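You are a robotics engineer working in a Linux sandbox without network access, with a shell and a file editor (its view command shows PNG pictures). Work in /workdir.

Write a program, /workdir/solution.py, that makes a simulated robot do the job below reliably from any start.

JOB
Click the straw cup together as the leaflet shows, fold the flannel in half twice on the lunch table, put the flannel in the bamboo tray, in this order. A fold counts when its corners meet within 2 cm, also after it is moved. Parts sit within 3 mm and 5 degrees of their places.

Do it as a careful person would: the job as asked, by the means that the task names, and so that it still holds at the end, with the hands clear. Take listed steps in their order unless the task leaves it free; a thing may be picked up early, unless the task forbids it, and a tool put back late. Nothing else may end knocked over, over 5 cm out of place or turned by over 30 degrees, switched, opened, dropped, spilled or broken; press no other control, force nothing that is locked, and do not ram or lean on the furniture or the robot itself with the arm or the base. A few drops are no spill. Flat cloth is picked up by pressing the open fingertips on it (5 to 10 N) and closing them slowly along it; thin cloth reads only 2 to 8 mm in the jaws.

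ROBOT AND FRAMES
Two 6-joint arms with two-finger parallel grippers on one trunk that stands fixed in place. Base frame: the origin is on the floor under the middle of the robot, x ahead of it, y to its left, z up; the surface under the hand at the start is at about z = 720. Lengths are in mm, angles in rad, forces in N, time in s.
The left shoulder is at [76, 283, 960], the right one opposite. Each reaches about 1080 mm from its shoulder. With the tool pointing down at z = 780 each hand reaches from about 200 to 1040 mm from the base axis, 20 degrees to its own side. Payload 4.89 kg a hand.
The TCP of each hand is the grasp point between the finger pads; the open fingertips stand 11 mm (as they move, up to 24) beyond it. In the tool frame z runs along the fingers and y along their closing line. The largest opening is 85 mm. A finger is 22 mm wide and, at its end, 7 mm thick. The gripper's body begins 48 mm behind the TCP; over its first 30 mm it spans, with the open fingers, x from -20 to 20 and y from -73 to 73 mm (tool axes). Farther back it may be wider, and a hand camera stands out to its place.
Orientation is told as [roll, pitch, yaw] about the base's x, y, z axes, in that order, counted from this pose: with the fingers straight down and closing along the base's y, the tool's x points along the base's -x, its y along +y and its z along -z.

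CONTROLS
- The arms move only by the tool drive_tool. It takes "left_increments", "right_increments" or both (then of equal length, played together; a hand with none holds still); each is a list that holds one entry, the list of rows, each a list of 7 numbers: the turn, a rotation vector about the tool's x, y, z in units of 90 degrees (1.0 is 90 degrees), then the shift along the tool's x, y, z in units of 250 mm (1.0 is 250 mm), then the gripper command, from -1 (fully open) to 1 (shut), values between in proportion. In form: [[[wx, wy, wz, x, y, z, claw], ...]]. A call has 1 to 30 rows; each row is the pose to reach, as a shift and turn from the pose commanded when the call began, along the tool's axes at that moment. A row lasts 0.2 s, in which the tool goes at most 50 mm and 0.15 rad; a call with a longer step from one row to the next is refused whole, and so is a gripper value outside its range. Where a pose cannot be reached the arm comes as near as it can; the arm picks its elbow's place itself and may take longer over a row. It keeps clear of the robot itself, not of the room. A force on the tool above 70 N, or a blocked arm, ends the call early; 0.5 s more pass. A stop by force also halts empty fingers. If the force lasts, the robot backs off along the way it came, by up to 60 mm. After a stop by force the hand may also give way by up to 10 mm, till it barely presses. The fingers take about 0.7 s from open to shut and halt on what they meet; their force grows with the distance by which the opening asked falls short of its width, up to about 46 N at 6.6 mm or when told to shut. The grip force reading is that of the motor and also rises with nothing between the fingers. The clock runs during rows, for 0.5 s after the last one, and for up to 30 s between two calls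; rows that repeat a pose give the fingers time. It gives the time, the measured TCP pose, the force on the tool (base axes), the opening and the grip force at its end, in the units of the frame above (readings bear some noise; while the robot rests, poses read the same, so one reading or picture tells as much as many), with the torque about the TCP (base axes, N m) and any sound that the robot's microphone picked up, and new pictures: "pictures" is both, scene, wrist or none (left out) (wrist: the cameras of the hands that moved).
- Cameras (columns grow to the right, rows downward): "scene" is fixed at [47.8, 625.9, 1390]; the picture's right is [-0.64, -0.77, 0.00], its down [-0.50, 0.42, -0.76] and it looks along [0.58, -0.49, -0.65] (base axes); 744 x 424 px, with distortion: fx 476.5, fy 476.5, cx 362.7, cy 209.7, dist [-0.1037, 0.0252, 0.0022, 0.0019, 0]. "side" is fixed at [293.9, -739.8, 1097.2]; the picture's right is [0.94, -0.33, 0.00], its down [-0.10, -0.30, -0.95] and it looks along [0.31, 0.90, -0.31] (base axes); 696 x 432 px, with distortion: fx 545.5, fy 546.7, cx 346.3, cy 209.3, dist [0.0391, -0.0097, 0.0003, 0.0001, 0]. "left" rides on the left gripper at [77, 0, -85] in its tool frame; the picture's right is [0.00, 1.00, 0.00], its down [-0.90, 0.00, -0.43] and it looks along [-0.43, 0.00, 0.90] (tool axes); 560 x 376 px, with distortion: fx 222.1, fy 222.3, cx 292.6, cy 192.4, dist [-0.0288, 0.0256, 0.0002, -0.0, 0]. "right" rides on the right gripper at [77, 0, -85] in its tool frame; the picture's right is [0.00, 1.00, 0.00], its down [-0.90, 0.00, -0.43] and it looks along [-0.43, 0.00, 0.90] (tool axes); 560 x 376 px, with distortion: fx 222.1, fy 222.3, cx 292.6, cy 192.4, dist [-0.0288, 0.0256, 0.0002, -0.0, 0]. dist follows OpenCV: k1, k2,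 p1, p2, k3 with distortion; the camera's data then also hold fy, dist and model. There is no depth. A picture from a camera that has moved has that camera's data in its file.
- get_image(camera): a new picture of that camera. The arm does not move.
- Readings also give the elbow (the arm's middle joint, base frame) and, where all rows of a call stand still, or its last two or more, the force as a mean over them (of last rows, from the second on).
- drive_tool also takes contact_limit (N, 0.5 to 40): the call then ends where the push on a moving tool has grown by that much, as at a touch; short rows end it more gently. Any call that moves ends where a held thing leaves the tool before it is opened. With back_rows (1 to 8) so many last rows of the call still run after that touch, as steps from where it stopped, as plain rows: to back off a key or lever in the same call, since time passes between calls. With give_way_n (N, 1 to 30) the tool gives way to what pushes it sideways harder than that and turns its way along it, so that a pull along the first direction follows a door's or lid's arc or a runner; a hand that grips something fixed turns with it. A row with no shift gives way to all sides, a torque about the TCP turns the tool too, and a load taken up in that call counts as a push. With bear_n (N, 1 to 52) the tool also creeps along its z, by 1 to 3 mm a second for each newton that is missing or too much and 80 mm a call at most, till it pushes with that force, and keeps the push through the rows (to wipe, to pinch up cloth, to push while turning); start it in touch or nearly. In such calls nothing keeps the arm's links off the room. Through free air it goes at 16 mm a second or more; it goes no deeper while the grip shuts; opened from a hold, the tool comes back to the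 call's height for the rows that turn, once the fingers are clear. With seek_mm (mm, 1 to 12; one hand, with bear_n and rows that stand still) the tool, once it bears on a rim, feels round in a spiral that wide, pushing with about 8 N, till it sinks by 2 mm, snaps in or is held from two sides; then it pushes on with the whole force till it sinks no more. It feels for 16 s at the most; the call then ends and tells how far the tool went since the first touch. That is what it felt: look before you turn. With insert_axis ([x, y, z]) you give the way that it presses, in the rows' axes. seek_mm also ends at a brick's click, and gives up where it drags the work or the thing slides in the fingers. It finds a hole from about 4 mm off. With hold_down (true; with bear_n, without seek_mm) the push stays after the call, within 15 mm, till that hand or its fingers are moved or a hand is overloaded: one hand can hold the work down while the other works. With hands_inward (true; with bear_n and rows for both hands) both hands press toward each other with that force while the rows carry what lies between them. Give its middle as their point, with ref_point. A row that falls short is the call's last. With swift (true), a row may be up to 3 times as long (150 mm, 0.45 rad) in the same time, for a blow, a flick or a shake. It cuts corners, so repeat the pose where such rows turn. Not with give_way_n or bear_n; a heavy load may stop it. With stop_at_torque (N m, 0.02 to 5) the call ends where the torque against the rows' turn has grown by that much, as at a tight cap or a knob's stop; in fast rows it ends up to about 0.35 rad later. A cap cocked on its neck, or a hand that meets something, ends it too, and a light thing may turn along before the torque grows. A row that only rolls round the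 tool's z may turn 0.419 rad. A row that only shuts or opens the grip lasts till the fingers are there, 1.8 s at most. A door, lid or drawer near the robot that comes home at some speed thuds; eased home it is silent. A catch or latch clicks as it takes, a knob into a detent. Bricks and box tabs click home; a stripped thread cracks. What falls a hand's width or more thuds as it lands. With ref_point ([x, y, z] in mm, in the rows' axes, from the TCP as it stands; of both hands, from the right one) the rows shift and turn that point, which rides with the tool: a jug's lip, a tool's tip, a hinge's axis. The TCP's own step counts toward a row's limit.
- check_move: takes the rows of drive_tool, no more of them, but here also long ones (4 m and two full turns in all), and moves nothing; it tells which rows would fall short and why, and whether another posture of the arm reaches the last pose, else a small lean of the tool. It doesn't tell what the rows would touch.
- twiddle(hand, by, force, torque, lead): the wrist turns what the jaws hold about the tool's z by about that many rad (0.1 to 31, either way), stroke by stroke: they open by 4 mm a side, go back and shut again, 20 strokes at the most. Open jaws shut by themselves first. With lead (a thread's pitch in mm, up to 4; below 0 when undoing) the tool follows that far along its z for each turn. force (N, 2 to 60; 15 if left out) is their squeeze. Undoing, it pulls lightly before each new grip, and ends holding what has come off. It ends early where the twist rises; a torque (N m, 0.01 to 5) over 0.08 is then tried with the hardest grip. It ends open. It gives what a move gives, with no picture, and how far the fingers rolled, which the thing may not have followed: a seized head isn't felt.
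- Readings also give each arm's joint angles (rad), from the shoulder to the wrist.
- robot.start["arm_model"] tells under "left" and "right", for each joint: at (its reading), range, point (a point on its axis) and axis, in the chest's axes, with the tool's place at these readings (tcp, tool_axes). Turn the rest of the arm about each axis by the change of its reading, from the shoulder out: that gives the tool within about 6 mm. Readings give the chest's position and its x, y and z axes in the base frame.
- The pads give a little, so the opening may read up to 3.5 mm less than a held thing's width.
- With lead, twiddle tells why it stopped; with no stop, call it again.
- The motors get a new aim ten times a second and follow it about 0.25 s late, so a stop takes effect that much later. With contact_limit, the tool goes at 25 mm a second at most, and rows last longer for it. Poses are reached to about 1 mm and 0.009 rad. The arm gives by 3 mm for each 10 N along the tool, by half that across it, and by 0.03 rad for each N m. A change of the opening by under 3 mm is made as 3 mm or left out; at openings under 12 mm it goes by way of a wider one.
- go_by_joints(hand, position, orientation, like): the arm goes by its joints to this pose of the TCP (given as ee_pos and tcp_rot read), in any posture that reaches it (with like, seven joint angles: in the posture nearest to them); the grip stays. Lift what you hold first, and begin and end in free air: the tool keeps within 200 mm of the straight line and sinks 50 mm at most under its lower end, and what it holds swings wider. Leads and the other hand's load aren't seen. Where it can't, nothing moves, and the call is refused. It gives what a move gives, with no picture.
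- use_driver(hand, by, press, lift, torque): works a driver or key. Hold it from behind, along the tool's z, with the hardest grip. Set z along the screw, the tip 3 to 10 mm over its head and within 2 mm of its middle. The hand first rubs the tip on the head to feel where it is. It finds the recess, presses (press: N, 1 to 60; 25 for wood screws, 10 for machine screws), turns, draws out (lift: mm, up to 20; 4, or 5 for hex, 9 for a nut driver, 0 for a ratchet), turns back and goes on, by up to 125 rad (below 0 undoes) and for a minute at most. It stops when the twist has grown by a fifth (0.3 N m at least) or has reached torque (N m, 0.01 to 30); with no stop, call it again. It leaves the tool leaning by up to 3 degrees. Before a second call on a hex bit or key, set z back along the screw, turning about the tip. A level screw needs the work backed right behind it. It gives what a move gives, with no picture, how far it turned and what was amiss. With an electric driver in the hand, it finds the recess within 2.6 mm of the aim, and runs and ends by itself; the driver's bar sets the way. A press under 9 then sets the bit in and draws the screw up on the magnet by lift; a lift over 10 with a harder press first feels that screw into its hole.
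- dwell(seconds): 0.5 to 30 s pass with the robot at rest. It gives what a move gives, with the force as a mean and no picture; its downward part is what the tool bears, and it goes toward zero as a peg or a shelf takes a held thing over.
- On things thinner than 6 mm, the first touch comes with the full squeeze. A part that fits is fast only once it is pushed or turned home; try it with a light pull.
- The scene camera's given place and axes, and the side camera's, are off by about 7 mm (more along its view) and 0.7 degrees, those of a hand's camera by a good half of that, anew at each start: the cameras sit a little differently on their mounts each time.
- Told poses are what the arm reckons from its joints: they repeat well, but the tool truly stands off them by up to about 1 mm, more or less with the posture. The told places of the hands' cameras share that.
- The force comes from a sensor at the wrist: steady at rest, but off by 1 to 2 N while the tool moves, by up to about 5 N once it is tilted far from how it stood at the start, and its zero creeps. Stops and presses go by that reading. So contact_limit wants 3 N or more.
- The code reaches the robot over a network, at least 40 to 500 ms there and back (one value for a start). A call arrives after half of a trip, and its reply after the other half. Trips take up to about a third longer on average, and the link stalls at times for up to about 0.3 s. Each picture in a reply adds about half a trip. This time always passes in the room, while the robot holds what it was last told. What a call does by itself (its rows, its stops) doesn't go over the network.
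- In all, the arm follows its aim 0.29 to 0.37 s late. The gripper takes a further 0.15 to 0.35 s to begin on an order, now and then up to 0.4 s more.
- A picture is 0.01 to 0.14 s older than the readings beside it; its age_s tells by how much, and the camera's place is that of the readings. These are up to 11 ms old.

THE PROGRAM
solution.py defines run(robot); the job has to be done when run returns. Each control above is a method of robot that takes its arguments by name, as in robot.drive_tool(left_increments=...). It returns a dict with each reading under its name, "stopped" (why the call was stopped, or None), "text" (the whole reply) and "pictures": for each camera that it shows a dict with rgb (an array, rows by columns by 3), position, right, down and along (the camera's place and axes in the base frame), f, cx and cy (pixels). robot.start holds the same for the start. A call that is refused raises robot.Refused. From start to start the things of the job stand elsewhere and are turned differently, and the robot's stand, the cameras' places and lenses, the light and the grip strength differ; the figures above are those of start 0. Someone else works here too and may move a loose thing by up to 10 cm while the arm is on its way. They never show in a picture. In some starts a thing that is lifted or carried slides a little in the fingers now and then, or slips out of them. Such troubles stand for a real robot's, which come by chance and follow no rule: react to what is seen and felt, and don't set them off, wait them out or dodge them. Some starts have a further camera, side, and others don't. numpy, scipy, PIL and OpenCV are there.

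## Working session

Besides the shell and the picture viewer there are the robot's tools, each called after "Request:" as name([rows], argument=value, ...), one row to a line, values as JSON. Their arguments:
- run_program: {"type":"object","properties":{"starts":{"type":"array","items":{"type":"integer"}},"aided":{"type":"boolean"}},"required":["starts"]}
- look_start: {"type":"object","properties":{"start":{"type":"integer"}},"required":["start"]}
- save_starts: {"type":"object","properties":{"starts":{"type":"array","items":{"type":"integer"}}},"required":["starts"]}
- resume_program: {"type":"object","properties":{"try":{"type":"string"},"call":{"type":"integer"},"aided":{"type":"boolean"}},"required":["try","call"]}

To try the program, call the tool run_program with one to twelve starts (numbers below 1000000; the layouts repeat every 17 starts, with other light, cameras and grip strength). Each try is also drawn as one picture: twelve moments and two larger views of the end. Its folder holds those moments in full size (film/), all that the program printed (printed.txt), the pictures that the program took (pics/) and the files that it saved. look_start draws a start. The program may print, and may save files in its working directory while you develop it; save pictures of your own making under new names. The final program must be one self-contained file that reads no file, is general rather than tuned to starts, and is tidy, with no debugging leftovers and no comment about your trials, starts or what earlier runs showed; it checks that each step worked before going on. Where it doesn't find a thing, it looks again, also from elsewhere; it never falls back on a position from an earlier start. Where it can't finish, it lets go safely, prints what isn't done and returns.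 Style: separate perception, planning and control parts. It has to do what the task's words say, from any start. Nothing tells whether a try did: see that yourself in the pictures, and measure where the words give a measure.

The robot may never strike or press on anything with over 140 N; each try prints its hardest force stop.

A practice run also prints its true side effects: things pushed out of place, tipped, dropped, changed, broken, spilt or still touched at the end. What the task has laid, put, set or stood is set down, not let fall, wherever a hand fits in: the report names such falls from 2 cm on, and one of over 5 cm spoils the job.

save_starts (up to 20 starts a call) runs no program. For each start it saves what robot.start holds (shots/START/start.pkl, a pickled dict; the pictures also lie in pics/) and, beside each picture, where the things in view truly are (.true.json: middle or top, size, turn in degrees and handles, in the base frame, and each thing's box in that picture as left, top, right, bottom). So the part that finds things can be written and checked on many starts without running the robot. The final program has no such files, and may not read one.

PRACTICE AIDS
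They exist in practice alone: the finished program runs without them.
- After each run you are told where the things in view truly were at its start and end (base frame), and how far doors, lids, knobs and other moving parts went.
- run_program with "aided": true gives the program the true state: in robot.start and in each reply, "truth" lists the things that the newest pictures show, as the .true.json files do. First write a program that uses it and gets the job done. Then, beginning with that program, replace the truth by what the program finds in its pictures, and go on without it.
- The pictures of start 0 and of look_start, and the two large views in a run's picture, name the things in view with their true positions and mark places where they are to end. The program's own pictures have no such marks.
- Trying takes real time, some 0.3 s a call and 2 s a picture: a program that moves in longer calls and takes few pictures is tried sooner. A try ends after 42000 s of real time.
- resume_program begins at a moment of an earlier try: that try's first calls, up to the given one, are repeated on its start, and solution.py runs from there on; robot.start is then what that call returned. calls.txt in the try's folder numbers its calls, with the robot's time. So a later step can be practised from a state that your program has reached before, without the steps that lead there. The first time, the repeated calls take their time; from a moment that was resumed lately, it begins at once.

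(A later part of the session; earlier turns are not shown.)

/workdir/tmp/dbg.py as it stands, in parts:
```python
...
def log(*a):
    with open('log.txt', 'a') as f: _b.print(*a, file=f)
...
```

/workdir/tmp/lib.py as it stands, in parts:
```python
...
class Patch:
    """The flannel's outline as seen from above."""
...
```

```bash
cd /workdir; cat > tmp/fsum.sh <<'E'
#!/bin/bash
for d in /workdir/runs/$1_start${2:-*}; do echo "== $(basename $d)"
grep -E '^(>> (spread|fold_once|fold_again|put_in_tray|corners_to)|<< observe|   CLOTH|!!|   TRUE tray|<< find_tray|<< scoop_up|<< corners_to)' $d/log.txt | awk '/>> spread/{p=1} p' | sed -e 's/\.0\([],]\)/\1/g' -e 's/, /,/g' -e 's/Patch(whole True//' -e 's/CLOTH seen/TRUE/' | uniq | cut -c1-200
done
E
chmod +x tmp/fsum.sh; tmp/fsum.sh 018 17; tmp/fsum.sh 018 18; tmp/fsum.sh 018 19; tmp/fsum.sh 018 20
```

```text
== 018_start17
>> spread
<< observe   area 0.366 c [609,206] hd -6.6 sides [223,355,58,226] rag 62 corners [[544,280],[434,86],[769,203],[769,261]])
   TRUE [[499,207,3],[582,133,3],[771,226,3],[561,301,5]] open 0.38 top 55.0 c [595,195] max 273
>> corners_to_lift
<< observe   area 0.414 c [538,49] hd 42.7 sides [315,62,243,217] rag 26 corners [[360,53],[649,-70],[684,-18],[538,177]])
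   TRUE [[448,115,3],[459,15,3],[661,-53,3],[539,174,5]] open 0.41 top 50.0 c [516,48] max 271
<< corners_to_lift  (Tip([662,-54] 131 f10),Tip([539,172] -102 f9))
<< observe   area 1.015 c [587,70] hd -2.2 sides [297,293,293,301] rag 11 corners [[441,223],[437,-74],[729,-83],[742,209]])
   TRUE [[449,223,3],[442,-72,4],[719,-82,3],[736,202,10]] open 0.98 top 17.0 c [588,68] max 407
>> fold_once
<< observe   area 0.509 c [525,58] hd 0.3 sides [304,144,297,147] rag 8 corners [[452,213],[452,-92],[596,-92],[599,205]])
   TRUE [[461,209,15],[457,-86,9],[455,-95,4],[471,176,3]] open 0.51 top 18.0 c [523,56] max 304
>> fold_again
<< observe   area 0.248 c [516,130] hd -1.0 sides [157,153,148,127] rag 6 corners [[449,214],[443,57],[596,57],[575,203]])
   TRUE [[458,211,14],[459,211,35],[455,197,32],[470,182,2]] open 0.27 top 39.0 c [520,134] max 31
>> put_in_tray
<< find_tray  Rect([520.3,418,18] 20.0)
   TRUE tray ([519,421,729],20.0)
<< observe   area 0.247 c [516,131] hd 0.0 sides [158,152,146,128] rag 6 corners [[450,214],[443,56],[595,58],[577,203]])
   TRUE [[458,211,14],[459,211,35],[455,197,32],[470,182,2]] open 0.27 top 39.0 c [520,134] max 31
<< scoop_up  16.03
<< find_tray  Rect([518.8,417.6,18] 22.5)
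   TRUE tray ([519,421,729],20.0)
<< observe   area 0.277 c [523,409] hd 22.5 sides [148,151,152,163] rag 5 corners [[422,449],[478,312],[620,364],[574,509]])
   TRUE [[572,496,14],[570,504,21],[550,498,28],[560,500,8]] open 0.28 top 43.0 c [523,413] max 22
== 018_start18
>> spread
<< observe   area 0.371 c [660,209] hd -5.6 sides [229,362,62,212] rag 63 corners [[597,288],[482,90],[825,207],[809,266]])
   TRUE [[549,207,3],[632,133,3],[821,226,3],[611,301,5]] open 0.38 top 55.0 c [645,195] max 273
>> corners_to_lift
<< observe   area 0.412 c [586,55] hd -44.3 sides [218,322,73,219] rag 25 corners [[581,182],[411,46],[715,-60],[721,13]])
   TRUE [[495,110,3],[508,15,3],[716,-39,3],[582,177,6]] open 0.42 top 51.0 c [566,49] max 267
<< corners_to_lift  (Tip([716,-38] 136 f9),Tip([583,176] -99 f12))
<< observe   area 1.005 c [643,63] hd 0.0 sides [297,291,293,299] rag 14 corners [[494,212],[501,-85],[791,-85],[793,208]])
   TRUE [[499,211,3],[504,-84,4],[777,-81,3],[786,201,8]] open 0.98 top 19.0 c [645,62] max 403
>> fold_once
<< observe   area 0.488 c [574,65] hd -2.1 sides [310,128,302,147] rag 18 corners [[503,218],[506,-92],[634,-89],[650,212]])
   TRUE [[519,216,6],[511,-77,10],[511,-93,4],[504,196,3]] open 0.49 top 34.0 c [576,59] max 309
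>> fold_again
<< observe   area 0.267 c [573,136] hd -2.2 sides [162,152,143,146] rag 8 corners [[504,221],[494,59],[646,61],[649,204]])
   TRUE [[519,215,8],[510,215,13],[507,210,21],[503,198,3]] open 0.27 top 34.0 c [575,138] max 23
>> put_in_tray
<< find_tray  Rect([661.9,436.5,18] 2.5)
   TRUE tray ([665,436,729],4.0)
<< observe   area 0.268 c [572,136] hd -2.2 sides [162,152,144,147] rag 8 corners [[504,221],[493,59],[645,61],[650,204]])
   TRUE [[519,215,8],[510,215,13],[507,210,21],[503,198,3]] open 0.27 top 34.0 c [575,138] max 23
<< scoop_up  16.43
<< find_tray  Rect([663.3,435.4,18] 5.0)
   TRUE tray ([665,436,729],4.0)
<< observe   area 0.284 c [663,429] hd 9.3 sides [156,151,156,163] rag 15 corners [[571,495],[601,343],[751,363],[732,517]])
   TRUE [[730,493,11],[725,503,11],[719,506,18],[712,508,9]] open 0.27 top 36.0 c [666,429] max 23
== 018_start19
>> spread
<< observe   area 0.329 c [556,149] hd -4.8 sides [203,332,52,230] rag 57 corners [[489,218],[392,39],[707,145],[718,196]])
   TRUE [[450,157,3],[532,83,3],[719,176,3],[507,241,37]] open 0.35 top 54.0 c [545,143] max 270
>> corners_to_lift
<< observe   area 0.403 c [491,1] hd 36.3 sides [136,221,293,206] rag 49 corners [[333,12],[445,-65],[661,-116],[501,130]])
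   TRUE [[401,64,3],[416,-36,3],[621,-90,3],[494,136,3]] open 0.43 top 48.0 c [470,-3] max 269
<< corners_to_lift  (Tip([617,-94] 136 f9),Tip([496,124] -98 f11))
!! pinch: the flannel is not between the fingers
!! spread: the flannel is not between the fingers
>> spread
<< observe   area 0.420 c [510,-13] hd 37.5 sides [261,114,285,223] rag 48 corners [[331,-7],[570,-114],[683,-117],[518,114]])
   TRUE [[386,53,3],[422,-41,4],[637,-110,3],[516,123,3]] open 0.45 top 47.0 c [488,-15] max 299
>> corners_to_lift
<< corners_to_lift  (Tip([632,-114] 129 f14),Tip([516,112] -99 f8))
!! pinch: the flannel is not between the fingers
!! spread: the flannel is not between the fingers
>> spread
<< observe   area 0.443 c [526,-30] hd 36.4 sides [268,112,288,224] rag 53 corners [[352,-22],[595,-136],[707,-140],[543,96]])
   TRUE [[358,17,3],[438,-55,5],[656,-132,3],[540,105,3]] open 0.47 top 47.0 c [508,-32] max 333
>> corners_to_lift
<< corners_to_lift  (Tip([651,-138] 127 f9),Tip([542,94] -102 f8))
!! pinch: the flannel is not between the fingers
!! spread: the flannel is not between the fingers
>> spread
<< observe   area 0.447 c [539,-41] hd 36.1 sides [271,112,286,226] rag 52 corners [[362,-32],[607,-148],[719,-148],[555,86]])
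   TRUE [[366,5,3],[448,-62,5],[668,-144,3],[553,96,3]] open 0.47 top 47.0 c [520,-42] max 337
>> corners_to_lift
<< corners_to_lift  (Tip([663,-148] 128 f14),Tip([556,84] -103 f8))
!! pinch: the flannel is not between the fingers
!! spread: the flannel is not between the fingers
>> spread
<< observe   area 0.451 c [558,-56] hd 35.1 sides [275,115,278,235] rag 48 corners [[372,-42],[619,-163],[735,-163],[580,68]])
   TRUE [[381,-10,3],[464,-74,5],[688,-157,3],[574,81,3]] open 0.48 top 46.0 c [539,-57] max 340
>> corners_to_lift
<< corners_to_lift  (Tip([683,-162] 129 f17),Tip([575,69] -101 f7))
!! pinch: the flannel is not between the fingers
!! spread: the flannel is not between the fingers
>> spread
<< observe   area 0.440 c [576,-73] hd 34.2 sides [283,116,275,244] rag 79 corners [[382,-54],[636,-179],[752,-183],[603,49]])
   TRUE [[391,-31,3],[475,-82,8],[706,-175,3],[595,65,3]] open 0.49 top 43.0 c [556,-71] max 346
>> corners_to_lift
<< observe   area 0.491 c [494,-17] hd 9.4 sides [250,124,284,251] rag 36 corners [[326,54],[494,-132],[609,-178],[572,103]])
   TRUE [[320,69,3],[383,3,5],[578,-159,3],[562,112,3]] open 0.52 top 41.0 c [469,-6] max 344
<< corners_to_lift  (Tip([576,-162] 113 f9),Tip([561,101] -119 f10))
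<< observe   area 0.977 c [536,6] hd 0.7 sides [296,298,293,291] rag 46 corners [[388,156],[400,-140],[697,-134],[679,159]])
   TRUE [[393,157,4],[402,-136,4],[679,-130,3],[655,121,3]] open 0.95 top 32.0 c [540,9] max 405
>> fold_once
<< observe   area 0.510 c [479,4] hd 0.0 sides [302,143,298,147] rag 6 corners [[404,156],[406,-146],[549,-146],[552,152]])
   TRUE [[408,154,11],[411,-140,11],[410,-146,3],[409,146,3]] open 0.52 top 17.0 c [476,3] max 300
>> fold_again
<< observe   area 0.240 c [473,71] hd -1.2 sides [151,141,138,144] rag 7 corners [[405,150],[401,-1],[542,-2],[548,135]])
   TRUE [[407,151,10],[408,156,24],[403,138,21],[406,143,3]] open 0.27 top 33.0 c [472,77] max 19
>> put_in_tray
<< find_tray  Rect([554.9,316.9,18] 87.5)
   TRUE tray ([563,323,729],87.0)
<< observe   area 0.239 c [473,71] hd -1.4 sides [151,140,137,145] rag 6 corners [[405,151],[401,-0],[542,-2],[549,135]])
   TRUE [[407,151,10],[408,156,24],[403,138,21],[406,143,3]] open 0.27 top 33.0 c [472,77] max 19
<< scoop_up  16.23
<< find_tray  Rect([552.4,317,18] 87.5)
   TRUE tray ([563,323,729],87.0)
<< observe   area 0.323 c [544,290] hd -21.3 sides [212,184,200,165] rag 45 corners [[512,376],[407,192],[590,209],[676,389]])
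   TRUE [[642,374,10],[638,382,9],[592,398,32],[456,221,3]] open 0.34 top 64.0 c [551,301] max 243
<< scoop_up  16.33
<< find_tray  Rect([568.1,296.7,18] 40.0)
   TRUE tray ([567,304,729],40.0)
<< observe   area 0.346 c [576,298] hd -36.2 sides [257,137,214,181] rag 57 corners [[566,482],[489,237],[581,135],[666,331]])
   TRUE [[606,408,17],[603,434,21],[550,422,21],[571,163,20]] open 0.36 top 59.0 c [577,314] max 273
<< scoop_up  16.33
<< find_tray  Rect([506.4,313.9,18] 7.5)
   TRUE tray ([514,318,729],9.0)
!! put_in_tray: the flannel does not come to lie in the tray
>> put_in_tray
<< find_tray  Rect([506.4,313.9,18] 7.5)
   TRUE tray ([514,318,729],9.0)
<< observe   area 0.321 c [511,317] hd 7.3 sides [153,148,222,218] rag 60 corners [[436,355],[423,202],[565,245],[628,458]])
   TRUE [[599,402,12],[597,423,20],[447,290,39],[436,207,8]] open 0.35 top 64.0 c [509,321] max 269
<< scoop_up  21.53
<< find_tray  Rect([533.1,286.7,18] 10.0)
   TRUE tray ([545,294,729],9.0)
<< observe   area 0.292 c [520,296] hd -27.3 sides [183,165,239,99] rag 52 corners [[528,385],[397,258],[540,177],[626,400]])
   TRUE [[602,395,9],[587,399,12],[484,248,46],[481,175,34]] open 0.33 top 61.0 c [516,297] max 251
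<< scoop_up  16.33
<< find_tray  Rect([499.3,319.6,18] 82.5)
   TRUE tray ([499,327,729],82.0)
<< observe   area 0.319 c [508,305] hd -22.7 sides [162,271,106,279] rag 60 corners [[418,463],[408,302],[637,158],[610,260]])
   TRUE [[420,417,12],[412,400,17],[588,281,55],[590,273,18]] open 0.35 top 59.0 c [511,303] max 223
!! scoop_up: the flannel is not between the fingers
!! put_in_tray: the flannel is not between the fingers
== 018_start20
>> spread
<< observe   area 0.361 c [707,160] hd -5.6 sides [228,349,57,225] rag 61 corners [[645,239],[532,41],[862,156],[868,212]])
   TRUE [[599,157,3],[682,83,3],[871,177,3],[661,252,5]] open 0.38 top 55.0 c [695,145] max 273
>> corners_to_lift
<< observe   area 0.409 c [636,7] hd -44.0 sides [210,303,80,223] rag 24 corners [[627,133],[467,-4],[753,-106],[778,-30]])
   TRUE [[547,62,3],[559,-35,3],[767,-86,3],[630,131,6]] open 0.43 top 51.0 c [616,1] max 265
<< corners_to_lift  (Tip([762,-82] 138 f15),Tip([625,130] -92 f9))
!! pinch: the flannel is not between the fingers
!! spread: the flannel is not between the fingers
>> spread
<< observe   area 0.429 c [649,1] hd 43.9 sides [270,105,258,213] rag 40 corners [[473,-4],[722,-107],[817,-60],[640,128]])
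   TRUE [[536,55,3],[561,-34,3],[778,-97,3],[646,128,6]] open 0.45 top 47.0 c [629,-7] max 286
>> corners_to_lift
<< corners_to_lift  (Tip([772,-95] 133 f12),Tip([642,126] -96 f12))
!! pinch: the flannel is not between the fingers
!! spread: the flannel is not between the fingers
>> spread
<< observe   area 0.451 c [660,-7] hd 44.1 sides [254,145,307,219] rag 72 corners [[481,-15],[717,-110],[862,-99],[651,124]])
   TRUE [[528,41,3],[572,-40,4],[792,-109,3],[654,124,6]] open 0.46 top 46.0 c [641,-15] max 304
>> corners_to_lift
<< corners_to_lift  (Tip([786,-108] 130 f13),Tip([650,122] -93 f7))
!! pinch: the flannel is not between the fingers
!! spread: the flannel is not between the fingers
>> spread
<< observe   area 0.461 c [673,-16] hd 42.8 sides [274,110,276,227] rag 49 corners [[493,-28],[750,-126],[853,-86],[667,118]])
   TRUE [[527,26,4],[582,-47,4],[806,-119,3],[671,117,6]] open 0.47 top 47.0 c [654,-24] max 314
>> corners_to_lift
<< corners_to_lift  (Tip([798,-119] 130 f9),Tip([667,115] -94 f7))
!! pinch: the flannel is not between the fingers
!! spread: the flannel is not between the fingers
>> spread
<< observe   area 0.478 c [690,-33] hd 39.6 sides [247,142,304,227] rag 60 corners [[516,-40],[743,-139],[884,-129],[691,105]])
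   TRUE [[524,-7,3],[600,-58,4],[828,-137,3],[691,103,6]] open 0.5 top 47.0 c [674,-41] max 331
>> corners_to_lift
<< corners_to_lift  (Tip([821,-134] 132 f11),Tip([687,100] -93 f8))
!! pinch: the flannel is not between the fingers
!! spread: the flannel is not between the fingers
>> spread
<< observe   area 0.490 c [707,-50] hd 41.0 sides [252,139,278,233] rag 39 corners [[523,-43],[748,-157],[886,-139],[719,84]])
   TRUE [[537,-23,3],[602,-62,3],[852,-145,3],[710,86,6]] open 0.5 top 47.0 c [693,-55] max 338
>> corners_to_lift
<< observe   area 0.546 c [638,-9] hd 7.3 sides [156,275,332,239] rag 75 corners [[477,80],[550,-57],[776,-215],[714,112]])
   TRUE [[486,88,3],[529,20,3],[726,-165,3],[707,118,6]] open 0.57 top 38.0 c [622,-4] max 349
<< corners_to_lift  (Tip([721,-163] 109 f7),Tip([702,116] -118 f8))
<< observe   area 1.003 c [692,18] hd -0.6 sides [297,292,291,299] rag 14 corners [[542,166],[549,-130],[841,-130],[841,160]])
   TRUE [[550,169,3],[550,-126,4],[826,-129,3],[836,155,10]] open 0.98 top 17.0 c [693,16] max 406
>> fold_once
<< observe   area 0.469 c [621,16] hd -2.5 sides [306,130,301,133] rag 12 corners [[557,171],[551,-134],[682,-137],[690,164]])
   TRUE [[571,171,13],[557,-122,10],[557,-137,3],[575,132,3]] open 0.48 top 35.0 c [624,14] max 308
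>> fold_again
<< observe   area 0.258 c [620,91] hd -4.2 sides [160,147,142,144] rag 6 corners [[556,178],[541,18],[688,13],[699,154]])
   TRUE [[568,172,11],[563,173,17],[562,163,31],[573,136,2]] open 0.27 top 37.0 c [624,92] max 38
>> put_in_tray
<< find_tray  Rect([609.3,357.9,18] 25.0)
   TRUE tray ([612,358,729],25.0)
<< observe   area 0.258 c [620,91] hd -4.2 sides [160,148,142,144] rag 6 corners [[556,178],[541,19],[688,13],[699,155]])
   TRUE [[568,172,11],[563,173,17],[562,163,31],[573,136,2]] open 0.27 top 37.0 c [624,92] max 38
<< scoop_up  16.33
<< find_tray  Rect([618.3,362.1,18] 25.0)
   TRUE tray ([612,358,729],25.0)
<< observe   area 0.270 c [607,358] hd 25.4 sides [149,150,146,161] rag 5 corners [[502,391],[573,260],[708,325],[648,458]])
   TRUE [[653,445,12],[649,453,18],[639,448,28],[634,445,8]] open 0.28 top 37.0 c [612,359] max 19
```

```bash
cd /workdir; for s in 21 22 23 24 25 27 28 29; do tmp/fsum.sh 018 $s | grep -v "^>> corners_to\|^!! spread\|find_tray" | sed -e 's/<< observe   area/obs/' -e 's/ corners / /' | cut -c1-150; done
```

```text
== 018_start21
== 018_start22
>> spread
obs 0.378 c [701,212] hd -3.0 sides [229,367,64,216] rag 64 [[635,289],[520,91],[868,210],[851,272]])
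   TRUE [[600,207,3],[682,133,3],[871,224,3],[663,288,37]] open 0.36 top 55.0 c [696,194] max 272
obs 0.428 c [630,56] hd 43.0 sides [246,142,293,219] rag 63 [[453,56],[678,-42],[821,-42],[632,182]])
   TRUE [[553,113,3],[555,14,3],[764,-44,3],[639,174,3]] open 0.41 top 50.0 c [617,46] max 263
<< corners_to_lift  (Tip([757,-39] 138 f11),Tip([630,178] -96 f16))
!! pinch: the flannel is not between the fingers
>> spread
obs 0.459 c [637,50] hd 43.3 sides [314,82,267,225] rag 36 [[451,46],[743,-70],[807,-18],[630,182]])
   TRUE [[528,107,3],[556,14,3],[775,-57,3],[639,174,3]] open 0.45 top 48.0 c [623,40] max 296
<< corners_to_lift  (Tip([766,-55] 131 f13),Tip([627,179] -93 f13))
!! pinch: the flannel is not between the fingers
>> spread
obs 0.477 c [656,35] hd 42.8 sides [246,138,305,227] rag 46 [[476,34],[700,-69],[838,-69],[654,174]])
   TRUE [[530,83,3],[576,-2,3],[796,-69,3],[657,163,3]] open 0.46 top 46.0 c [643,24] max 306
<< corners_to_lift  (Tip([790,-67] 136 f10),Tip([649,167] -95 f10))
!! pinch: the flannel is not between the fingers
>> spread
obs 0.494 c [673,18] hd 42.0 sides [238,135,301,224] rag 39 [[506,14],[720,-88],[855,-75],[672,164]])
   TRUE [[521,48,3],[598,-19,3],[821,-80,3],[675,150,3]] open 0.48 top 46.0 c [664,6] max 326
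<< corners_to_lift  (Tip([814,-77] 140 f12),Tip([664,154] -91 f13))
!! pinch: the flannel is not between the fingers
>> spread
obs 0.497 c [693,3] hd 44.7 sides [244,133,295,218] rag 41 [[528,-3],[748,-107],[878,-77],[686,147]])
   TRUE [[541,30,3],[617,-32,4],[842,-88,3],[692,136,3]] open 0.48 top 46.0 c [685,-9] max 323
<< corners_to_lift  (Tip([836,-85] 145 f14),Tip([681,139] -91 f12))
!! pinch: the flannel is not between the fingers
>> spread
obs 0.495 c [713,-11] hd -44.4 sides [217,238,140,286] rag 37 [[702,132],[548,-22],[765,-122],[897,-78]])
   TRUE [[563,12,3],[638,-47,4],[866,-91,3],[710,122,3]] open 0.47 top 46.0 c [707,-24] max 320
obs 0.528 c [666,11] hd 39.7 sides [226,146,316,200] rag 46 [[524,24],[701,-116],[842,-78],[655,176]])
   TRUE [[515,38,3],[601,-41,3],[818,-86,3],[656,153,3]] open 0.52 top 54.0 c [652,-1] max 327
<< corners_to_lift  (Tip([810,-83] 151 f14),Tip([648,159] -90 f11))
obs 1.017 c [690,51] hd 0.8 sides [298,293,290,302] rag 9 [[536,197],[550,-101],[843,-91],[837,199]])
   TRUE [[542,195,3],[552,-100,3],[838,-86,3],[831,192,3]] open 0.99 top 12.0 c [691,49] max 408
>> fold_once
obs 0.514 c [624,66] hd 0.0 sides [305,145,298,145] rag 6 [[553,221],[550,-84],[695,-84],[698,213]])
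   TRUE [[557,216,8],[555,-79,9],[556,-87,3],[555,205,3]] open 0.53 top 17.0 c [622,63] max 303
>> fold_again
obs 0.278 c [612,144] hd -2.6 sides [166,154,146,154] rag 9 [[542,233],[532,68],[685,66],[694,212]])
   TRUE [[555,216,7],[559,220,18],[555,205,22],[552,205,3]] open 0.27 top 37.0 c [621,140] max 17
>> put_in_tray
   TRUE tray ([705,384,729],4.0)
obs 0.276 c [612,144] hd -3.0 sides [165,152,145,154] rag 9 [[542,233],[533,68],[685,66],[694,211]])
   TRUE [[555,216,7],[559,220,18],[555,205,22],[552,205,3]] open 0.27 top 37.0 c [621,140] max 17
<< scoop_up  16.63
   TRUE tray ([707,385,729],4.0)
obs 0.330 c [661,372] hd 18.4 sides [180,183,145,223] rag 38 [[551,430],[579,252],[743,333],[769,476]])
   TRUE [[764,447,8],[763,450,18],[739,456,31],[605,295,17]] open 0.31 top 64.0 c [672,371] max 221
!! scoop_up: the flannel is not between the fingers
!! put_in_tray: the flannel is not between the fingers
>> put_in_tray
   TRUE tray ([687,350,729],3.0)
obs 0.336 c [640,337] hd 17.4 sides [180,180,144,233] rag 42 [[524,395],[562,220],[724,298],[752,439]])
   TRUE [[746,412,8],[745,414,18],[722,422,24],[584,261,17]] open 0.31 top 63.0 c [653,337] max 222
!! scoop_up: the flannel is not between the fingers
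!! put_in_tray: the flannel is not between the fingers
== 018_start23
>> spread
obs 0.342 c [717,211] hd -5.4 sides [226,353,59,203] rag 64 [[659,287],[541,94],[875,208],[861,266]])
   TRUE [[599,207,3],[682,133,3],[871,226,3],[665,300,4]] open 0.37 top 55.0 c [695,195] max 273
obs 0.347 c [634,56] hd 44.7 sides [261,121,259,199] rag 53 [[451,76],[688,-33],[809,-33],[632,157]])
   TRUE [[540,129,3],[568,18,3],[753,-37,3],[647,160,6]] open 0.38 top 50.0 c [608,54] max 270
<< corners_to_lift  (Tip([753,-33] 131 f9),Tip([653,157] -116 f9))
!! pinch: the flannel is not between the fingers
>> spread
obs 0.379 c [645,62] hd -18.8 sides [154,263,108,256] rag 51 [[578,203],[529,57],[757,-75],[768,33]])
   TRUE [[515,117,3],[571,29,3],[756,-43,3],[661,179,6]] open 0.42 top 47.0 c [619,60] max 289
<< corners_to_lift  (Tip([756,-38] 128 f16),Tip([666,176] -115 f12))
obs 1.003 c [694,51] hd 3.4 sides [294,289,296,297] rag 11 [[536,189],[562,-104],[851,-90],[832,205]])
   TRUE [[542,190,3],[564,-100,4],[845,-83,3],[826,201,8]] open 0.98 top 16.0 c [696,50] max 408
>> fold_once
obs 0.465 c [618,59] hd -0.6 sides [304,133,303,126] rag 8 [[555,214],[548,-90],[681,-95],[681,208]])
   TRUE [[563,212,7],[557,-80,10],[555,-93,3],[555,200,3]] open 0.47 top 35.0 c [622,58] max 305
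>> fold_again
obs 0.217 c [623,135] hd -4.3 sides [150,124,141,133] rag 9 [[565,215],[554,65],[678,58],[697,198]])
   TRUE [[560,212,8],[567,213,14],[564,198,26],[553,200,3]] open 0.25 top 52.0 c [621,131] max 19
>> put_in_tray
   TRUE tray ([651,406,729],7.0)
obs 0.217 c [623,135] hd -4.6 sides [150,124,141,132] rag 9 [[566,215],[554,65],[677,58],[697,198]])
   TRUE [[560,212,8],[567,213,14],[564,198,26],[553,200,3]] open 0.25 top 52.0 c [621,131] max 19
<< scoop_up  17.03
   TRUE tray ([651,406,729],7.0)
obs 0.232 c [654,407] hd 10.1 sides [116,149,150,157] rag 14 [[560,456],[592,344],[741,338],[714,486]])
   TRUE [[708,480,8],[708,477,15],[690,478,29],[692,480,8]] open 0.25 top 51.0 c [648,403] max 18
== 018_start24
>> spread
obs 0.320 c [645,56] hd 5.8 sides [98,267,41,263] rag 85 [[520,63],[531,-34],[787,41],[782,81]])
   TRUE [[523,43,9],[632,-13,3],[795,11,4],[627,156,8]] open 0.34 top 56.0 c [646,39] max 274
obs 0.343 c [583,-104] hd -24.7 sides [75,245,157,218] rag 47 [[469,-31],[458,-105],[676,-216],[686,-59]])
   TRUE [[481,-33,4],[515,-140,3],[672,-230,5],[628,-3,4]] open 0.36 top 52.0 c [569,-115] max 274
<< corners_to_lift  (Tip([665,-229] 99 f28),Tip([627,-4] -114 f10))
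obs 1.009 c [636,-77] hd -6.2 sides [296,292,296,290] rag 9 [[505,87],[477,-208],[767,-239],[793,55]])
   TRUE [[506,84,3],[477,-203,4],[764,-242,3],[798,41,8]] open 0.99 top 12.0 c [637,-78] max 416
>> fold_once
obs 0.455 c [569,-89] hd -0.2 sides [305,128,298,131] rag 10 [[502,63],[505,-241],[633,-238],[633,60]])
   TRUE [[506,59,3],[504,-232,4],[543,-242,3],[544,51,3]] open 0.48 top 30.0 c [573,-91] max 303
>> fold_again
obs 0.223 c [563,-12] hd -5.6 sides [153,128,139,135] rag 7 [[502,67],[493,-86],[621,-86],[636,52]])
   TRUE [[501,57,3],[502,61,9],[506,40,44],[539,49,3]] open 0.23 top 54.0 c [567,-16] max 39
>> put_in_tray
   TRUE tray ([650,215,729],11.0)
obs 0.224 c [563,-12] hd -5.7 sides [153,129,139,136] rag 7 [[501,67],[493,-86],[622,-86],[636,53]])
   TRUE [[501,57,3],[502,61,9],[506,40,44],[539,49,3]] open 0.23 top 54.0 c [567,-16] max 39
<< scoop_up  16.53
   TRUE tray ([650,215,729],11.0)
obs 0.244 c [644,213] hd 12.2 sides [140,142,151,151] rag 14 [[550,270],[589,135],[730,150],[699,297]])
   TRUE [[693,287,9],[698,290,19],[674,284,44],[680,290,8]] open 0.24 top 55.0 c [644,209] max 25
== 018_start25
>> spread
obs 0.367 c [712,256] hd -6.5 sides [231,353,56,221] rag 61 [[651,337],[536,137],[870,251],[870,307]])
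   TRUE [[599,256,3],[682,183,3],[871,275,3],[661,351,5]] open 0.38 top 55.0 c [696,244] max 273
obs 0.410 c [635,99] hd 41.7 sides [277,94,281,215] rag 45 [[459,99],[716,-7],[809,6],[634,225]])
   TRUE [[545,161,3],[559,61,3],[759,1,3],[634,224,5]] open 0.41 top 50.0 c [612,96] max 267
<< corners_to_lift  (Tip([759,-3] 129 f12),Tip([634,220] -98 f11))
!! observe: the flannel is not to be seen as a whole
>> spread
obs 1.008 c [692,100] hd 0.3 sides [297,290,292,303] rag 24 [[539,245],[552,-52],[842,-44],[842,248]])
   TRUE [[544,248,3],[554,-45,4],[825,-40,3],[832,242,6]] open 0.98 top 19.0 c [692,101] max 402
obs 0.860 c [640,94] hd -17.1 sides [316,246,224,310] rag 34 [[555,293],[475,-12],[717,-59],[824,138]])
   TRUE [[562,279,3],[482,-3,4],[768,-33,3],[816,136,6]] open 0.84 top 43.0 c [643,88] max 374
obs 0.779 c [631,92] hd -41.2 sides [317,237,184,320] rag 37 [[639,315],[449,61],[648,-69],[798,38]])
   TRUE [[641,287,3],[459,58,4],[687,-78,3],[792,40,6]] open 0.76 top 34.0 c [630,81] max 368
<< corners_to_lift  (Tip([795,38] 170 f10),Tip([644,284] -98 f7))
!! observe: the flannel is not to be seen as a whole
>> spread
obs 1.027 c [686,92] hd -0.6 sides [296,301,296,296] rag 9 [[541,242],[533,-55],[834,-56],[837,239]])
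   TRUE [[824,241,5],[546,244,3],[538,-51,3],[830,-45,7]] open 1.0 top 14.0 c [684,96] max 409
<< corners_to_lift  (Tip([833,-49] 139 f7),Tip([825,239] -128 f20))
!! observe: the flannel is not to be seen as a whole
>> spread
obs 1.027 c [690,97] hd -3.5 sides [297,302,294,295] rag 7 [[553,255],[529,-41],[830,-59],[847,235]])
   TRUE [[838,237,3],[558,257,3],[535,-38,3],[827,-51,8]] open 0.99 top 14.0 c [689,100] max 409
<< corners_to_lift  (Tip([830,-55] 133 f9),Tip([840,232] -137 f17))
!! observe: the flannel is not to be seen as a whole
>> spread
obs 1.027 c [691,96] hd -4.5 sides [297,301,295,294] rag 9 [[557,256],[528,-40],[828,-62],[851,232]])
   TRUE [[840,232,3],[562,258,3],[534,-37,3],[827,-52,8]] open 0.99 top 15.0 c [690,99] max 408
<< corners_to_lift  (Tip([828,-58] 132 f10),Tip([842,228] -139 f22))
!! observe: the flannel is not to be seen as a whole
>> spread
obs 1.027 c [694,106] hd -5.3 sides [298,300,296,295] rag 8 [[562,268],[531,-28],[829,-55],[856,240]])
   TRUE [[847,239,3],[567,269,3],[535,-25,3],[827,-46,7]] open 0.99 top 11.0 c [693,109] max 409
<< corners_to_lift  (Tip([828,-51] 131 f10),Tip([849,235] -138 f9))
!! observe: the flannel is not to be seen as a whole
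>> spread
obs 1.028 c [694,105] hd -4.8 sides [300,299,296,294] rag 9 [[560,268],[533,-31],[830,-55],[853,240]])
   TRUE [[845,237,3],[564,268,3],[537,-27,3],[827,-46,8]] open 1.0 top 13.0 c [693,108] max 410
<< corners_to_lift  (Tip([829,-52] 130 f9),Tip([846,234] -138 f13))
!! observe: the flannel is not to be seen as a whole
>> spread
obs 1.028 c [692,106] hd -5.5 sides [299,299,296,294] rag 8 [[560,269],[530,-28],[828,-56],[853,240]])
   TRUE [[847,237,3],[564,270,3],[535,-25,3],[825,-47,8]] open 1.0 top 10.0 c [692,109] max 411
<< corners_to_lift  (Tip([826,-52] 130 f10),Tip([849,233] -141 f10))
!! observe: the flannel is not to be seen as a whole
== 018_start27
>> spread
obs 0.351 c [713,158] hd -4.6 sides [213,347,56,220] rag 59 [[647,228],[542,43],[870,154],[866,210]])
   TRUE [[599,156,3],[682,83,3],[870,173,3],[658,243,24]] open 0.37 top 55.0 c [695,145] max 272
obs 0.379 c [639,-1] hd 43.4 sides [282,67,262,214] rag 72 [[467,-3],[730,-105],[794,-86],[639,125]])
   TRUE [[541,60,3],[557,-38,3],[760,-99,3],[634,122,3]] open 0.41 top 51.0 c [613,-5] max 271
<< corners_to_lift  (Tip([760,-98] 130 f12),Tip([639,120] -99 f7))
obs 1.011 c [682,12] hd -0.3 sides [297,291,294,301] rag 13 [[533,160],[537,-137],[828,-137],[834,157]])
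   TRUE [[538,159,3],[543,-135,4],[818,-135,3],[825,148,8]] open 0.99 top 18.0 c [684,10] max 406
>> fold_once
obs 0.470 c [619,8] hd -0.5 sides [307,128,302,135] rag 16 [[548,162],[556,-146],[685,-144],[682,158]])
   TRUE [[563,158,5],[560,-137,10],[561,-150,5],[549,141,3]] open 0.47 top 34.0 c [622,5] max 308
>> fold_again
obs 0.225 c [617,83] hd -3.3 sides [158,128,143,129] rag 7 [[556,163],[550,6],[678,10],[685,153]])
   TRUE [[560,160,8],[557,161,14],[557,148,25],[546,145,3]] open 0.25 top 58.0 c [618,83] max 21
>> put_in_tray
   TRUE tray ([637,355,729],77.0)
obs 0.225 c [617,83] hd -3.3 sides [157,128,143,129] rag 7 [[556,163],[550,6],[678,10],[685,153]])
   TRUE [[560,160,8],[557,161,14],[557,148,25],[546,145,3]] open 0.25 top 58.0 c [618,83] max 21
<< scoop_up  16.23
   TRUE tray ([637,355,729],77.0)
obs 0.254 c [645,344] hd -19.0 sides [161,128,154,156] rag 11 [[604,441],[551,289],[674,254],[751,388]])
   TRUE [[607,433,8],[609,435,14],[601,422,26],[591,424,11]] open 0.26 top 49.0 c [640,344] max 21
== 018_start28
>> spread
obs 0.369 c [711,103] hd -4.8 sides [228,364,63,208] rag 61 [[648,181],[535,-16],[879,103],[855,161]])
   TRUE [[599,107,3],[682,33,3],[871,127,3],[661,202,5]] open 0.38 top 55.0 c [695,95] max 273
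obs 0.377 c [638,-54] hd -44.7 sides [204,349,94,186] rag 39 [[630,49],[445,-39],[768,-169],[768,-76]])
   TRUE [[552,20,3],[575,-84,3],[764,-137,3],[657,60,6]] open 0.38 top 52.0 c [618,-48] max 264
<< corners_to_lift  (Tip([765,-144] 132 f9),Tip([657,52] -114 f9))
!! pinch: the flannel is not between the fingers
>> spread
obs 0.436 c [647,-45] hd 34.9 sides [242,134,280,200] rag 36 [[478,-15],[677,-153],[811,-148],[652,82]])
   TRUE [[527,24,3],[576,-72,3],[771,-143,3],[676,82,6]] open 0.44 top 45.0 c [627,-37] max 296
<< corners_to_lift  (Tip([771,-150] 132 f12),Tip([675,75] -118 f6))
obs 0.997 c [690,-42] hd -0.3 sides [297,287,291,299] rag 11 [[537,107],[551,-190],[838,-191],[836,100]])
   TRUE [[545,106,3],[555,-188,4],[829,-188,3],[832,95,8]] open 0.97 top 19.0 c [692,-43] max 409
>> fold_once
obs 0.458 c [619,-42] hd -1.6 sides [303,127,308,130] rag 10 [[553,111],[553,-193],[680,-198],[683,111]])
   TRUE [[563,110,3],[559,-180,10],[558,-197,3],[587,55,3]] open 0.47 top 35.0 c [622,-44] max 307
>> fold_again
obs 0.251 c [621,27] hd -0.7 sides [160,132,151,152] rag 15 [[557,104],[544,-55],[676,-47],[710,100]])
   TRUE [[561,111,3],[563,108,10],[562,99,24],[585,56,3]] open 0.25 top 54.0 c [621,31] max 60
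>> put_in_tray
   TRUE tray ([718,350,729],68.0)
obs 0.251 c [620,27] hd -1.2 sides [160,132,151,152] rag 14 [[557,105],[544,-54],[676,-46],[709,100]])
   TRUE [[561,111,3],[563,108,10],[562,99,24],[585,56,3]] open 0.25 top 54.0 c [621,31] max 60
<< scoop_up  16.63
   TRUE tray ([718,350,729],68.0)
obs 0.274 c [716,335] hd -36.9 sides [166,125,157,178] rag 20 [[705,448],[606,314],[708,241],[838,329]])
   TRUE [[713,437,8],[718,436,14],[709,429,24],[687,431,8]] open 0.27 top 51.0 c [713,341] max 31
<< scoop_up  34.43
   TRUE tray ([724,312,729],68.0)
obs 0.275 c [721,298] hd -36.0 sides [166,128,156,176] rag 13 [[710,409],[612,275],[716,201],[842,293]])
   TRUE [[720,399,8],[725,398,14],[707,400,24],[693,393,8]] open 0.26 top 52.0 c [718,305] max 32
== 018_start29
>> spread
obs 0.377 c [654,260] hd -7.5 sides [235,351,56,225] rag 62 [[595,345],[479,140],[811,252],[817,308]])
   TRUE [[550,258,3],[632,183,3],[820,278,3],[613,352,21]] open 0.37 top 55.0 c [645,245] max 271
obs 0.404 c [582,95] hd 41.7 sides [254,106,273,217] rag 39 [[409,98],[642,-3],[748,-3],[589,219]])
   TRUE [[504,157,3],[505,61,3],[711,0,3],[592,218,3]] open 0.4 top 52.0 c [566,91] max 260
<< corners_to_lift  (Tip([706,-2] 132 f10),Tip([589,215] -100 f10))
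!! pinch: a move was stopped: stopped in row 2 (right hand): the held thing left the tool; the commanded pose is now the measured one
>> spread
obs 0.434 c [596,87] hd 40.3 sides [266,120,284,217] rag 54 [[417,95],[656,-20],[776,-8],[598,214]])
   TRUE [[481,151,3],[509,60,3],[722,-15,3],[602,215,3]] open 0.45 top 50.0 c [577,83] max 293
<< corners_to_lift  (Tip([717,-17] 130 f11),Tip([597,213] -98 f7))
!! pinch: the flannel is not between the fingers
>> spread
obs 0.462 c [615,72] hd 40.0 sides [263,138,313,219] rag 68 [[436,78],[672,-37],[811,-37],[613,206]])
   TRUE [[482,127,3],[530,44,3],[743,-36,3],[616,207,3]] open 0.46 top 47.0 c [597,66] max 308
<< corners_to_lift  (Tip([738,-38] 128 f13),Tip([613,204] -98 f9))
!! pinch: the flannel is not between the fingers
>> spread
obs 0.475 c [630,53] hd 38.4 sides [244,128,299,221] rag 48 [[464,59],[679,-55],[808,-55],[639,193]])
   TRUE [[472,96,3],[548,27,3],[763,-52,3],[639,189,3]] open 0.47 top 46.0 c [616,47] max 326
<< corners_to_lift  (Tip([758,-54] 132 f8),Tip([636,186] -99 f8))
!! pinch: the flannel is not between the fingers
>> spread
obs 0.479 c [644,42] hd 39.1 sides [246,130,304,221] rag 50 [[477,46],[695,-67],[825,-67],[651,182]])
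   TRUE [[485,83,3],[561,15,3],[777,-65,3],[650,178,3]] open 0.48 top 46.0 c [629,35] max 327
<< corners_to_lift  (Tip([772,-66] 132 f11),Tip([647,176] -98 f7))
!! pinch: the flannel is not between the fingers
>> spread
obs 0.477 c [663,23] hd 39.5 sides [236,146,302,215] rag 54 [[498,27],[705,-85],[852,-76],[665,162]])
   TRUE [[507,64,3],[581,-3,3],[800,-76,3],[668,161,3]] open 0.48 top 46.0 c [649,17] max 325
obs 0.509 c [592,89] hd 20.0 sides [241,156,325,219] rag 72 [[439,147],[602,-32],[748,-86],[645,222]])
   TRUE [[457,187,3],[502,79,3],[683,-58,3],[644,221,3]] open 0.52 top 43.0 c [573,89] max 333
<< corners_to_lift  (Tip([678,-60] 112 f8),Tip([640,218] -115 f7))
obs 1.004 c [648,100] hd 0.0 sides [296,294,292,295] rag 12 [[498,246],[505,-49],[799,-46],[793,246]])
   TRUE [[503,249,3],[509,-46,4],[785,-44,3],[789,242,3]] open 0.98 top 17.0 c [648,100] max 407
>> fold_once
obs 0.513 c [577,106] hd 1.3 sides [304,147,297,145] rag 8 [[504,260],[504,-44],[651,-44],[648,253]])
   TRUE [[510,257,8],[508,-37,9],[508,-46,3],[503,245,3]] open 0.51 top 16.0 c [574,105] max 303
>> fold_again
obs 0.258 c [568,180] hd -1.0 sides [155,149,144,146] rag 5 [[499,259],[490,105],[639,106],[645,251]])
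   TRUE [[508,258,8],[508,256,15],[506,245,23],[501,247,3]] open 0.27 top 35.0 c [572,181] max 13
>> put_in_tray
   TRUE tray ([576,444,729],69.0)
obs 0.256 c [568,180] hd -1.0 sides [155,148,144,145] rag 5 [[499,259],[491,104],[639,106],[644,250]])
   TRUE [[508,258,8],[508,256,15],[506,245,23],[501,247,3]] open 0.27 top 35.0 c [572,181] max 13
<< scoop_up  16.43
   TRUE tray ([576,444,729],69.0)
obs 0.278 c [573,442] hd -30.0 sides [168,147,151,150] rag 7 [[552,553],[467,408],[597,339],[676,468]])
   TRUE [[555,543,9],[553,544,19],[548,533,29],[549,530,8]] open 0.27 top 34.0 c [575,445] max 15
```

```bash
cd /workdir; for s in 19 20 22 29 17 18; do echo == $s; awk '/>> spread/{p=1} p' runs/018_start$s/log.txt | awk '/<< corners_to_lift/{n++} n==1' | head -16 | cut -c1-210; done
```

```text
== 19
<< corners_to_lift  (Tip([617.0, -94.0] 136 f9), Tip([496.0, 124.0] -98 f11))
   463.4 l n10 [499.0, 322.8, 250.0] > [498.9, 323.1, 249.7] y0 l0 F[0.4, -0.2, 0.8] g85.3/0.1  
>> pinch . 9
   466.5 r n10 [585.1, -67.0, 46.7] > [582.4, -65.9, 46.2] y50 l0 F[0.3, -0.5, 0.5] g60.1/0.1  
   468.9 r n9 [585.1, -67.0, 12.7] > [583.5, -66.2, 28.9] y50 l0 F[0.2, 0.0, 2.6] g60.1/0.9 3.5 stopped in row 7 (right hand): the force on the tool changed by as much as  
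   473.7 r n11 [585.1, -67.0, 31.9] > [585.8, -66.5, 32.7] y49 l0 F[-0.4, 0.3, 5.0] g0.0/24.9  
   475.2 r n2 [585.1, -67.0, 52.0] > [585.3, -67.7, 51.4] y49 l0 F[0.7, 0.0, -0.1] g0.0/24.9  
!! pinch: the flannel is not between the fingers
!! spread: the flannel is not between the fingers
>> let_go
>> let_go
   477.3 r n3 [585.3, -67.7, 51.4] > [585.4, -67.7, 51.3] y49 l0 F[0.5, -0.3, 0.3] g24.1/0.1  
   479.8 r n7 [585.3, -67.7, 215.0] > [585.4, -67.0, 214.8] y49 l0 F[0.9, 0.0, -1.0] g24.1/0.0  
>> spread
>> observe left [490.7, 1.2, 0.0]
   482.6 r n9 [499.0, -317.2, 250.0] > [498.5, -316.4, 250.9] y0 l0 F[0.9, -0.6, 0.6] g85.0/0.0  
== 20
<< corners_to_lift  (Tip([762.0, -82.0] 138 f15), Tip([625.0, 130.0] -92 f9))
   375.7 l n10 [647.0, 331.3, 250.0] > [646.7, 331.4, 249.3] y0 l0 F[-0.7, -0.4, 0.0] g85.2/0.2  
>> pinch . 9
   378.6 r n10 [729.3, -56.0, 46.7] > [729.3, -56.8, 45.8] y51 l0 F[-0.1, 0.2, 0.8] g60.4/0.1  
   380.7 r n9 [729.3, -56.0, 12.7] > [729.1, -56.4, 26.3] y51 l0 F[-1.0, -0.3, 2.6] g60.4/0.5 3.5 stopped in row 8 (right hand): the force on the tool changed by as much as  
   385.8 r n11 [729.3, -56.0, 29.3] > [729.2, -56.2, 30.3] y51 l0 F[-1.5, 1.2, 4.5] g0.0/32.1  
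   387.0 r n2 [729.3, -56.0, 52.0] > [728.7, -56.1, 51.3] y51 l0 F[-0.9, 0.6, 0.1] g0.0/32.5  
!! pinch: the flannel is not between the fingers
!! spread: the flannel is not between the fingers
>> let_go
>> let_go
   388.8 r n3 [728.7, -56.1, 51.3] > [728.7, -56.1, 51.4] y51 l0 F[-0.8, 0.4, 0.2] g24.0/0.0  
   391.0 r n7 [728.7, -56.1, 215.0] > [729.2, -56.4, 215.0] y51 l0 F[-0.4, 0.3, 0.0] g24.0/0.1  
>> spread
>> observe left [635.6, 7.3, 0.0]
   393.6 r n9 [647.0, -308.7, 250.0] > [647.5, -309.3, 249.9] y0 l0 F[-0.2, 0.0, 0.3] g85.2/0.0  
== 22
<< corners_to_lift  (Tip([757.0, -39.0] 138 f11), Tip([630.0, 178.0] -96 f16))
   579.1 l n10 [646.0, 385.0, 250.0] > [647.6, 385.4, 250.5] y-0 l0 F[0.4, 0.8, 0.7] g85.2/0.0  
>> pinch . 9
   583.6 r n19 [724.4, -12.4, 46.7] > [723.1, -11.5, 47.3] y51 l0 F[-0.3, 0.5, 0.3] g60.5/0.1  
   585.6 r n9 [724.4, -12.4, 12.7] > [723.6, -11.3, 28.1] y51 l0 F[0.2, -0.1, 2.5] g60.5/0.5 3.5 stopped in row 7 (right hand): the force on the tool changed by as much as  
   588.7 r n11 [724.4, -12.4, 31.1] > [724.3, -12.3, 33.6] y51 l0 F[-0.3, 0.5, 1.6] g22.5/0.3 stopped in row 7 (right hand): the held thing left the tool; the commanded  
   589.8 r n2 [724.4, -12.4, 52.0] > [724.0, -12.8, 50.3] y51 l0 F[-0.4, 0.1, -0.4] g0.0/29.9  
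!! pinch: the flannel is not between the fingers
!! spread: the flannel is not between the fingers
>> let_go
>> let_go
   591.5 r n3 [724.0, -12.8, 50.3] > [724.0, -12.7, 50.3] y51 l0 F[-0.6, -0.1, -0.2] g24.0/0.1  
   593.5 r n7 [724.0, -12.8, 215.0] > [723.9, -12.6, 216.0] y51 l0 F[-0.1, 0.5, 0.1] g24.0/0.1  
>> spread
>> observe left [629.8, 55.5, 0.0]
   596.0 r n9 [646.0, -255.0, 250.0] > [646.4, -255.0, 250.1] y-0 l0 F[-0.4, 0.8, 0.3] g85.2/0.1  
== 29
<< corners_to_lift  (Tip([706.0, -2.0] 132 f10), Tip([589.0, 215.0] -100 f10))
   410.0 l n10 [598.0, 423.5, 250.0] > [598.9, 423.6, 250.0] y-0 l1 F[-0.3, -0.6, -0.1] g85.1/0.0  
>> pinch . 9
   413.0 r n10 [675.2, 26.8, 46.7] > [674.2, 27.1, 47.2] y47 l0 F[-0.2, -0.2, 0.3] g60.4/0.0  
   415.5 r n9 [675.2, 26.8, 12.7] > [675.1, 27.4, 26.4] y47 l0 F[-0.1, -0.1, 2.8] g60.4/0.8 3.5 stopped in row 8 (right hand): the force on the tool changed by as much as  
   429.2 r n11 [675.2, 26.8, 29.4] > [675.0, 27.3, 30.9] y47 l1 F[-1.1, 0.3, 4.0] g0.0/1.1  
   430.7 r n2 [675.2, 26.8, 52.0] > [674.7, 26.9, 51.2] y47 l1 F[-0.1, 0.7, -0.3] g0.0/0.1 stopped in row 2 (right hand): the held thing left the tool; the commanded  
!! pinch: a move was stopped: stopped in row 2 (right hand): the held thing left the tool; the commanded pose is now the measured one
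!! spread: a move was stopped: stopped in row 2 (right hand): the held thing left the tool; the commanded pose is now the measured one
>> let_go
>> let_go
   432.7 r n3 [674.7, 26.9, 51.2] > [674.7, 26.8, 51.3] y47 l1 F[0.4, 0.4, -0.1] g23.9/0.1  
   435.1 r n7 [674.7, 26.9, 215.0] > [674.7, 26.6, 215.0] y47 l1 F[-0.1, 0.3, -0.2] g23.9/0.1  
>> spread
>> observe left [582.5, 94.9, 0.0]
   438.0 r n9 [598.0, -216.5, 250.0] > [598.0, -216.6, 249.5] y0 l0 F[0.3, 0.4, 0.2] g85.1/0.0  
== 17
<< corners_to_lift  (Tip([662.0, -54.0] 131 f10), Tip([539.0, 172.0] -102 f9))
   551.7 l n10 [548.0, 376.1, 250.0] > [548.7, 375.0, 250.8] y0 l0 F[0.2, 0.0, 0.5] g85.1/0.1  
>> pinch . 9
   554.6 r n10 [632.0, -24.6, 46.7] > [631.3, -24.4, 48.3] y45 l0 F[0.2, 0.3, 0.0] g60.3/0.0  
   557.0 r n9 [632.0, -24.6, 12.7] > [631.6, -24.3, 23.8] y45 l0 F[0.0, -0.5, 2.1] g60.3/0.3 3.5 stopped in row 9 (right hand): the force on the tool changed by as much as  
   561.8 r n11 [632.0, -24.6, 26.8] > [632.3, -24.3, 28.7] y45 l0 F[0.0, 1.3, 4.9] g3.7/46.0  
   563.0 r n2 [632.0, -24.6, 52.0] > [632.0, -24.2, 51.9] y45 l0 F[0.4, 0.0, -0.3] g3.7/45.8  
>> pinch . 9
   565.9 l n10 [534.5, 130.2, 46.7] > [534.1, 129.6, 46.7] y-6 l0 F[-0.2, 0.0, 0.2] g60.3/0.1  
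   568.4 l n9 [534.5, 130.2, 12.7] > [534.2, 129.9, 22.5] y-6 l0 F[-0.2, 0.5, 2.4] g60.3/0.3 3.5 stopped in row 9 (left hand): the force on the tool changed by as much as w 
   573.9 l n11 [534.5, 130.2, 25.5] > [535.2, 130.2, 27.3] y-6 l0 F[-0.6, 0.5, 4.9] g4.8/45.7  
   575.1 l n2 [534.5, 130.2, 52.0] > [535.0, 130.2, 51.5] y-6 l0 F[-0.1, 0.3, -0.4] g4.8/45.8  
   578.6 l n13 [503.0, 151.1, 350.0] > [503.7, 150.6, 349.5] y-70 l0 F[0.0, 0.1, -0.4] g4.8/46.0  
   578.6 r n13 [503.0, -38.9, 350.0] > [503.6, -38.7, 349.9] y70 l0 F[0.8, 0.1, -0.4] g3.7/45.4  
   580.1 l n24 [503.0, 221.1, 350.0] > [503.2, 154.6, 349.2] y-70 l0 F[0.1, -2.1, 0.1] g4.8/45.4 3 stopped in row 4 (left hand): the force on the tool changed by as much as w 
   580.1 r n24 [503.0, -108.9, 350.0] > [503.6, -43.0, 349.3] y70 l0 F[0.2, 2.7, -0.3] g3.7/46.0 3 stopped in row 4 (left hand): the force on the tool changed by as much as w 
== 18
<< corners_to_lift  (Tip([716.0, -38.0] 136 f9), Tip([583.0, 176.0] -99 f12))
   358.7 l n10 [598.0, 377.6, 250.0] > [599.5, 377.9, 249.2] y0 l0 F[-0.2, 0.6, -0.6] g85.3/0.0  
>> pinch . 9
   361.4 r n10 [683.8, -11.6, 46.7] > [681.7, -11.1, 46.6] y50 l1 F[-0.6, 0.5, 0.1] g60.3/0.0  
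   363.7 r n9 [683.8, -11.6, 12.7] > [683.7, -11.5, 24.7] y50 l1 F[-0.5, 0.1, 2.8] g60.3/0.4 3.5 stopped in row 8 (right hand): the force on the tool changed by as much as  
   368.4 r n11 [683.8, -11.6, 27.7] > [683.4, -11.1, 29.2] y50 l0 F[-0.6, 2.3, 4.7] g3.9/47.5  
   369.6 r n2 [683.8, -11.6, 52.0] > [683.3, -11.2, 50.9] y50 l0 F[-0.5, 0.3, -0.3] g3.9/48.2  
>> pinch . 9
   372.3 l n10 [580.4, 134.6, 46.7] > [580.5, 133.4, 46.2] y-4 l0 F[0.0, 0.6, 0.1] g60.3/0.1  
   374.6 l n9 [580.4, 134.6, 12.7] > [580.8, 134.0, 23.2] y-4 l0 F[-0.5, 0.7, 1.6] g60.3/0.0 3.5 stopped in row 9 (left hand): the force on the tool changed by as much as w 
   387.7 l n11 [580.4, 134.6, 26.2] > [581.0, 135.0, 27.8] y-4 l0 F[-0.5, 0.7, 3.8] g4.7/47.8  
   388.8 l n2 [580.4, 134.6, 52.0] > [579.8, 134.6, 51.3] y-4 l0 F[-0.1, 0.8, -0.5] g4.7/47.4  
   392.1 l n13 [553.0, 152.6, 350.0] > [551.3, 152.4, 349.0] y-70 l0 F[0.5, 0.7, -0.8] g4.7/47.8  
   392.1 r n13 [553.0, -37.4, 350.0] > [551.8, -34.8, 349.1] y70 l0 F[-0.5, 0.5, -1.0] g3.6/47.8  
   393.7 l n25 [553.0, 222.6, 350.0] > [551.2, 159.5, 348.9] y-70 l0 F[0.2, -0.7, -0.5] g4.7/47.9 3 stopped in row 5 (right hand): the force on the tool changed by as much as  
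   393.7 r n25 [553.0, -107.4, 350.0] > [551.7, -42.1, 348.5] y70 l0 F[-0.6, 2.3, -0.4] g3.6/47.5 3 stopped in row 5 (right hand): the force on the tool changed by as much as  
```

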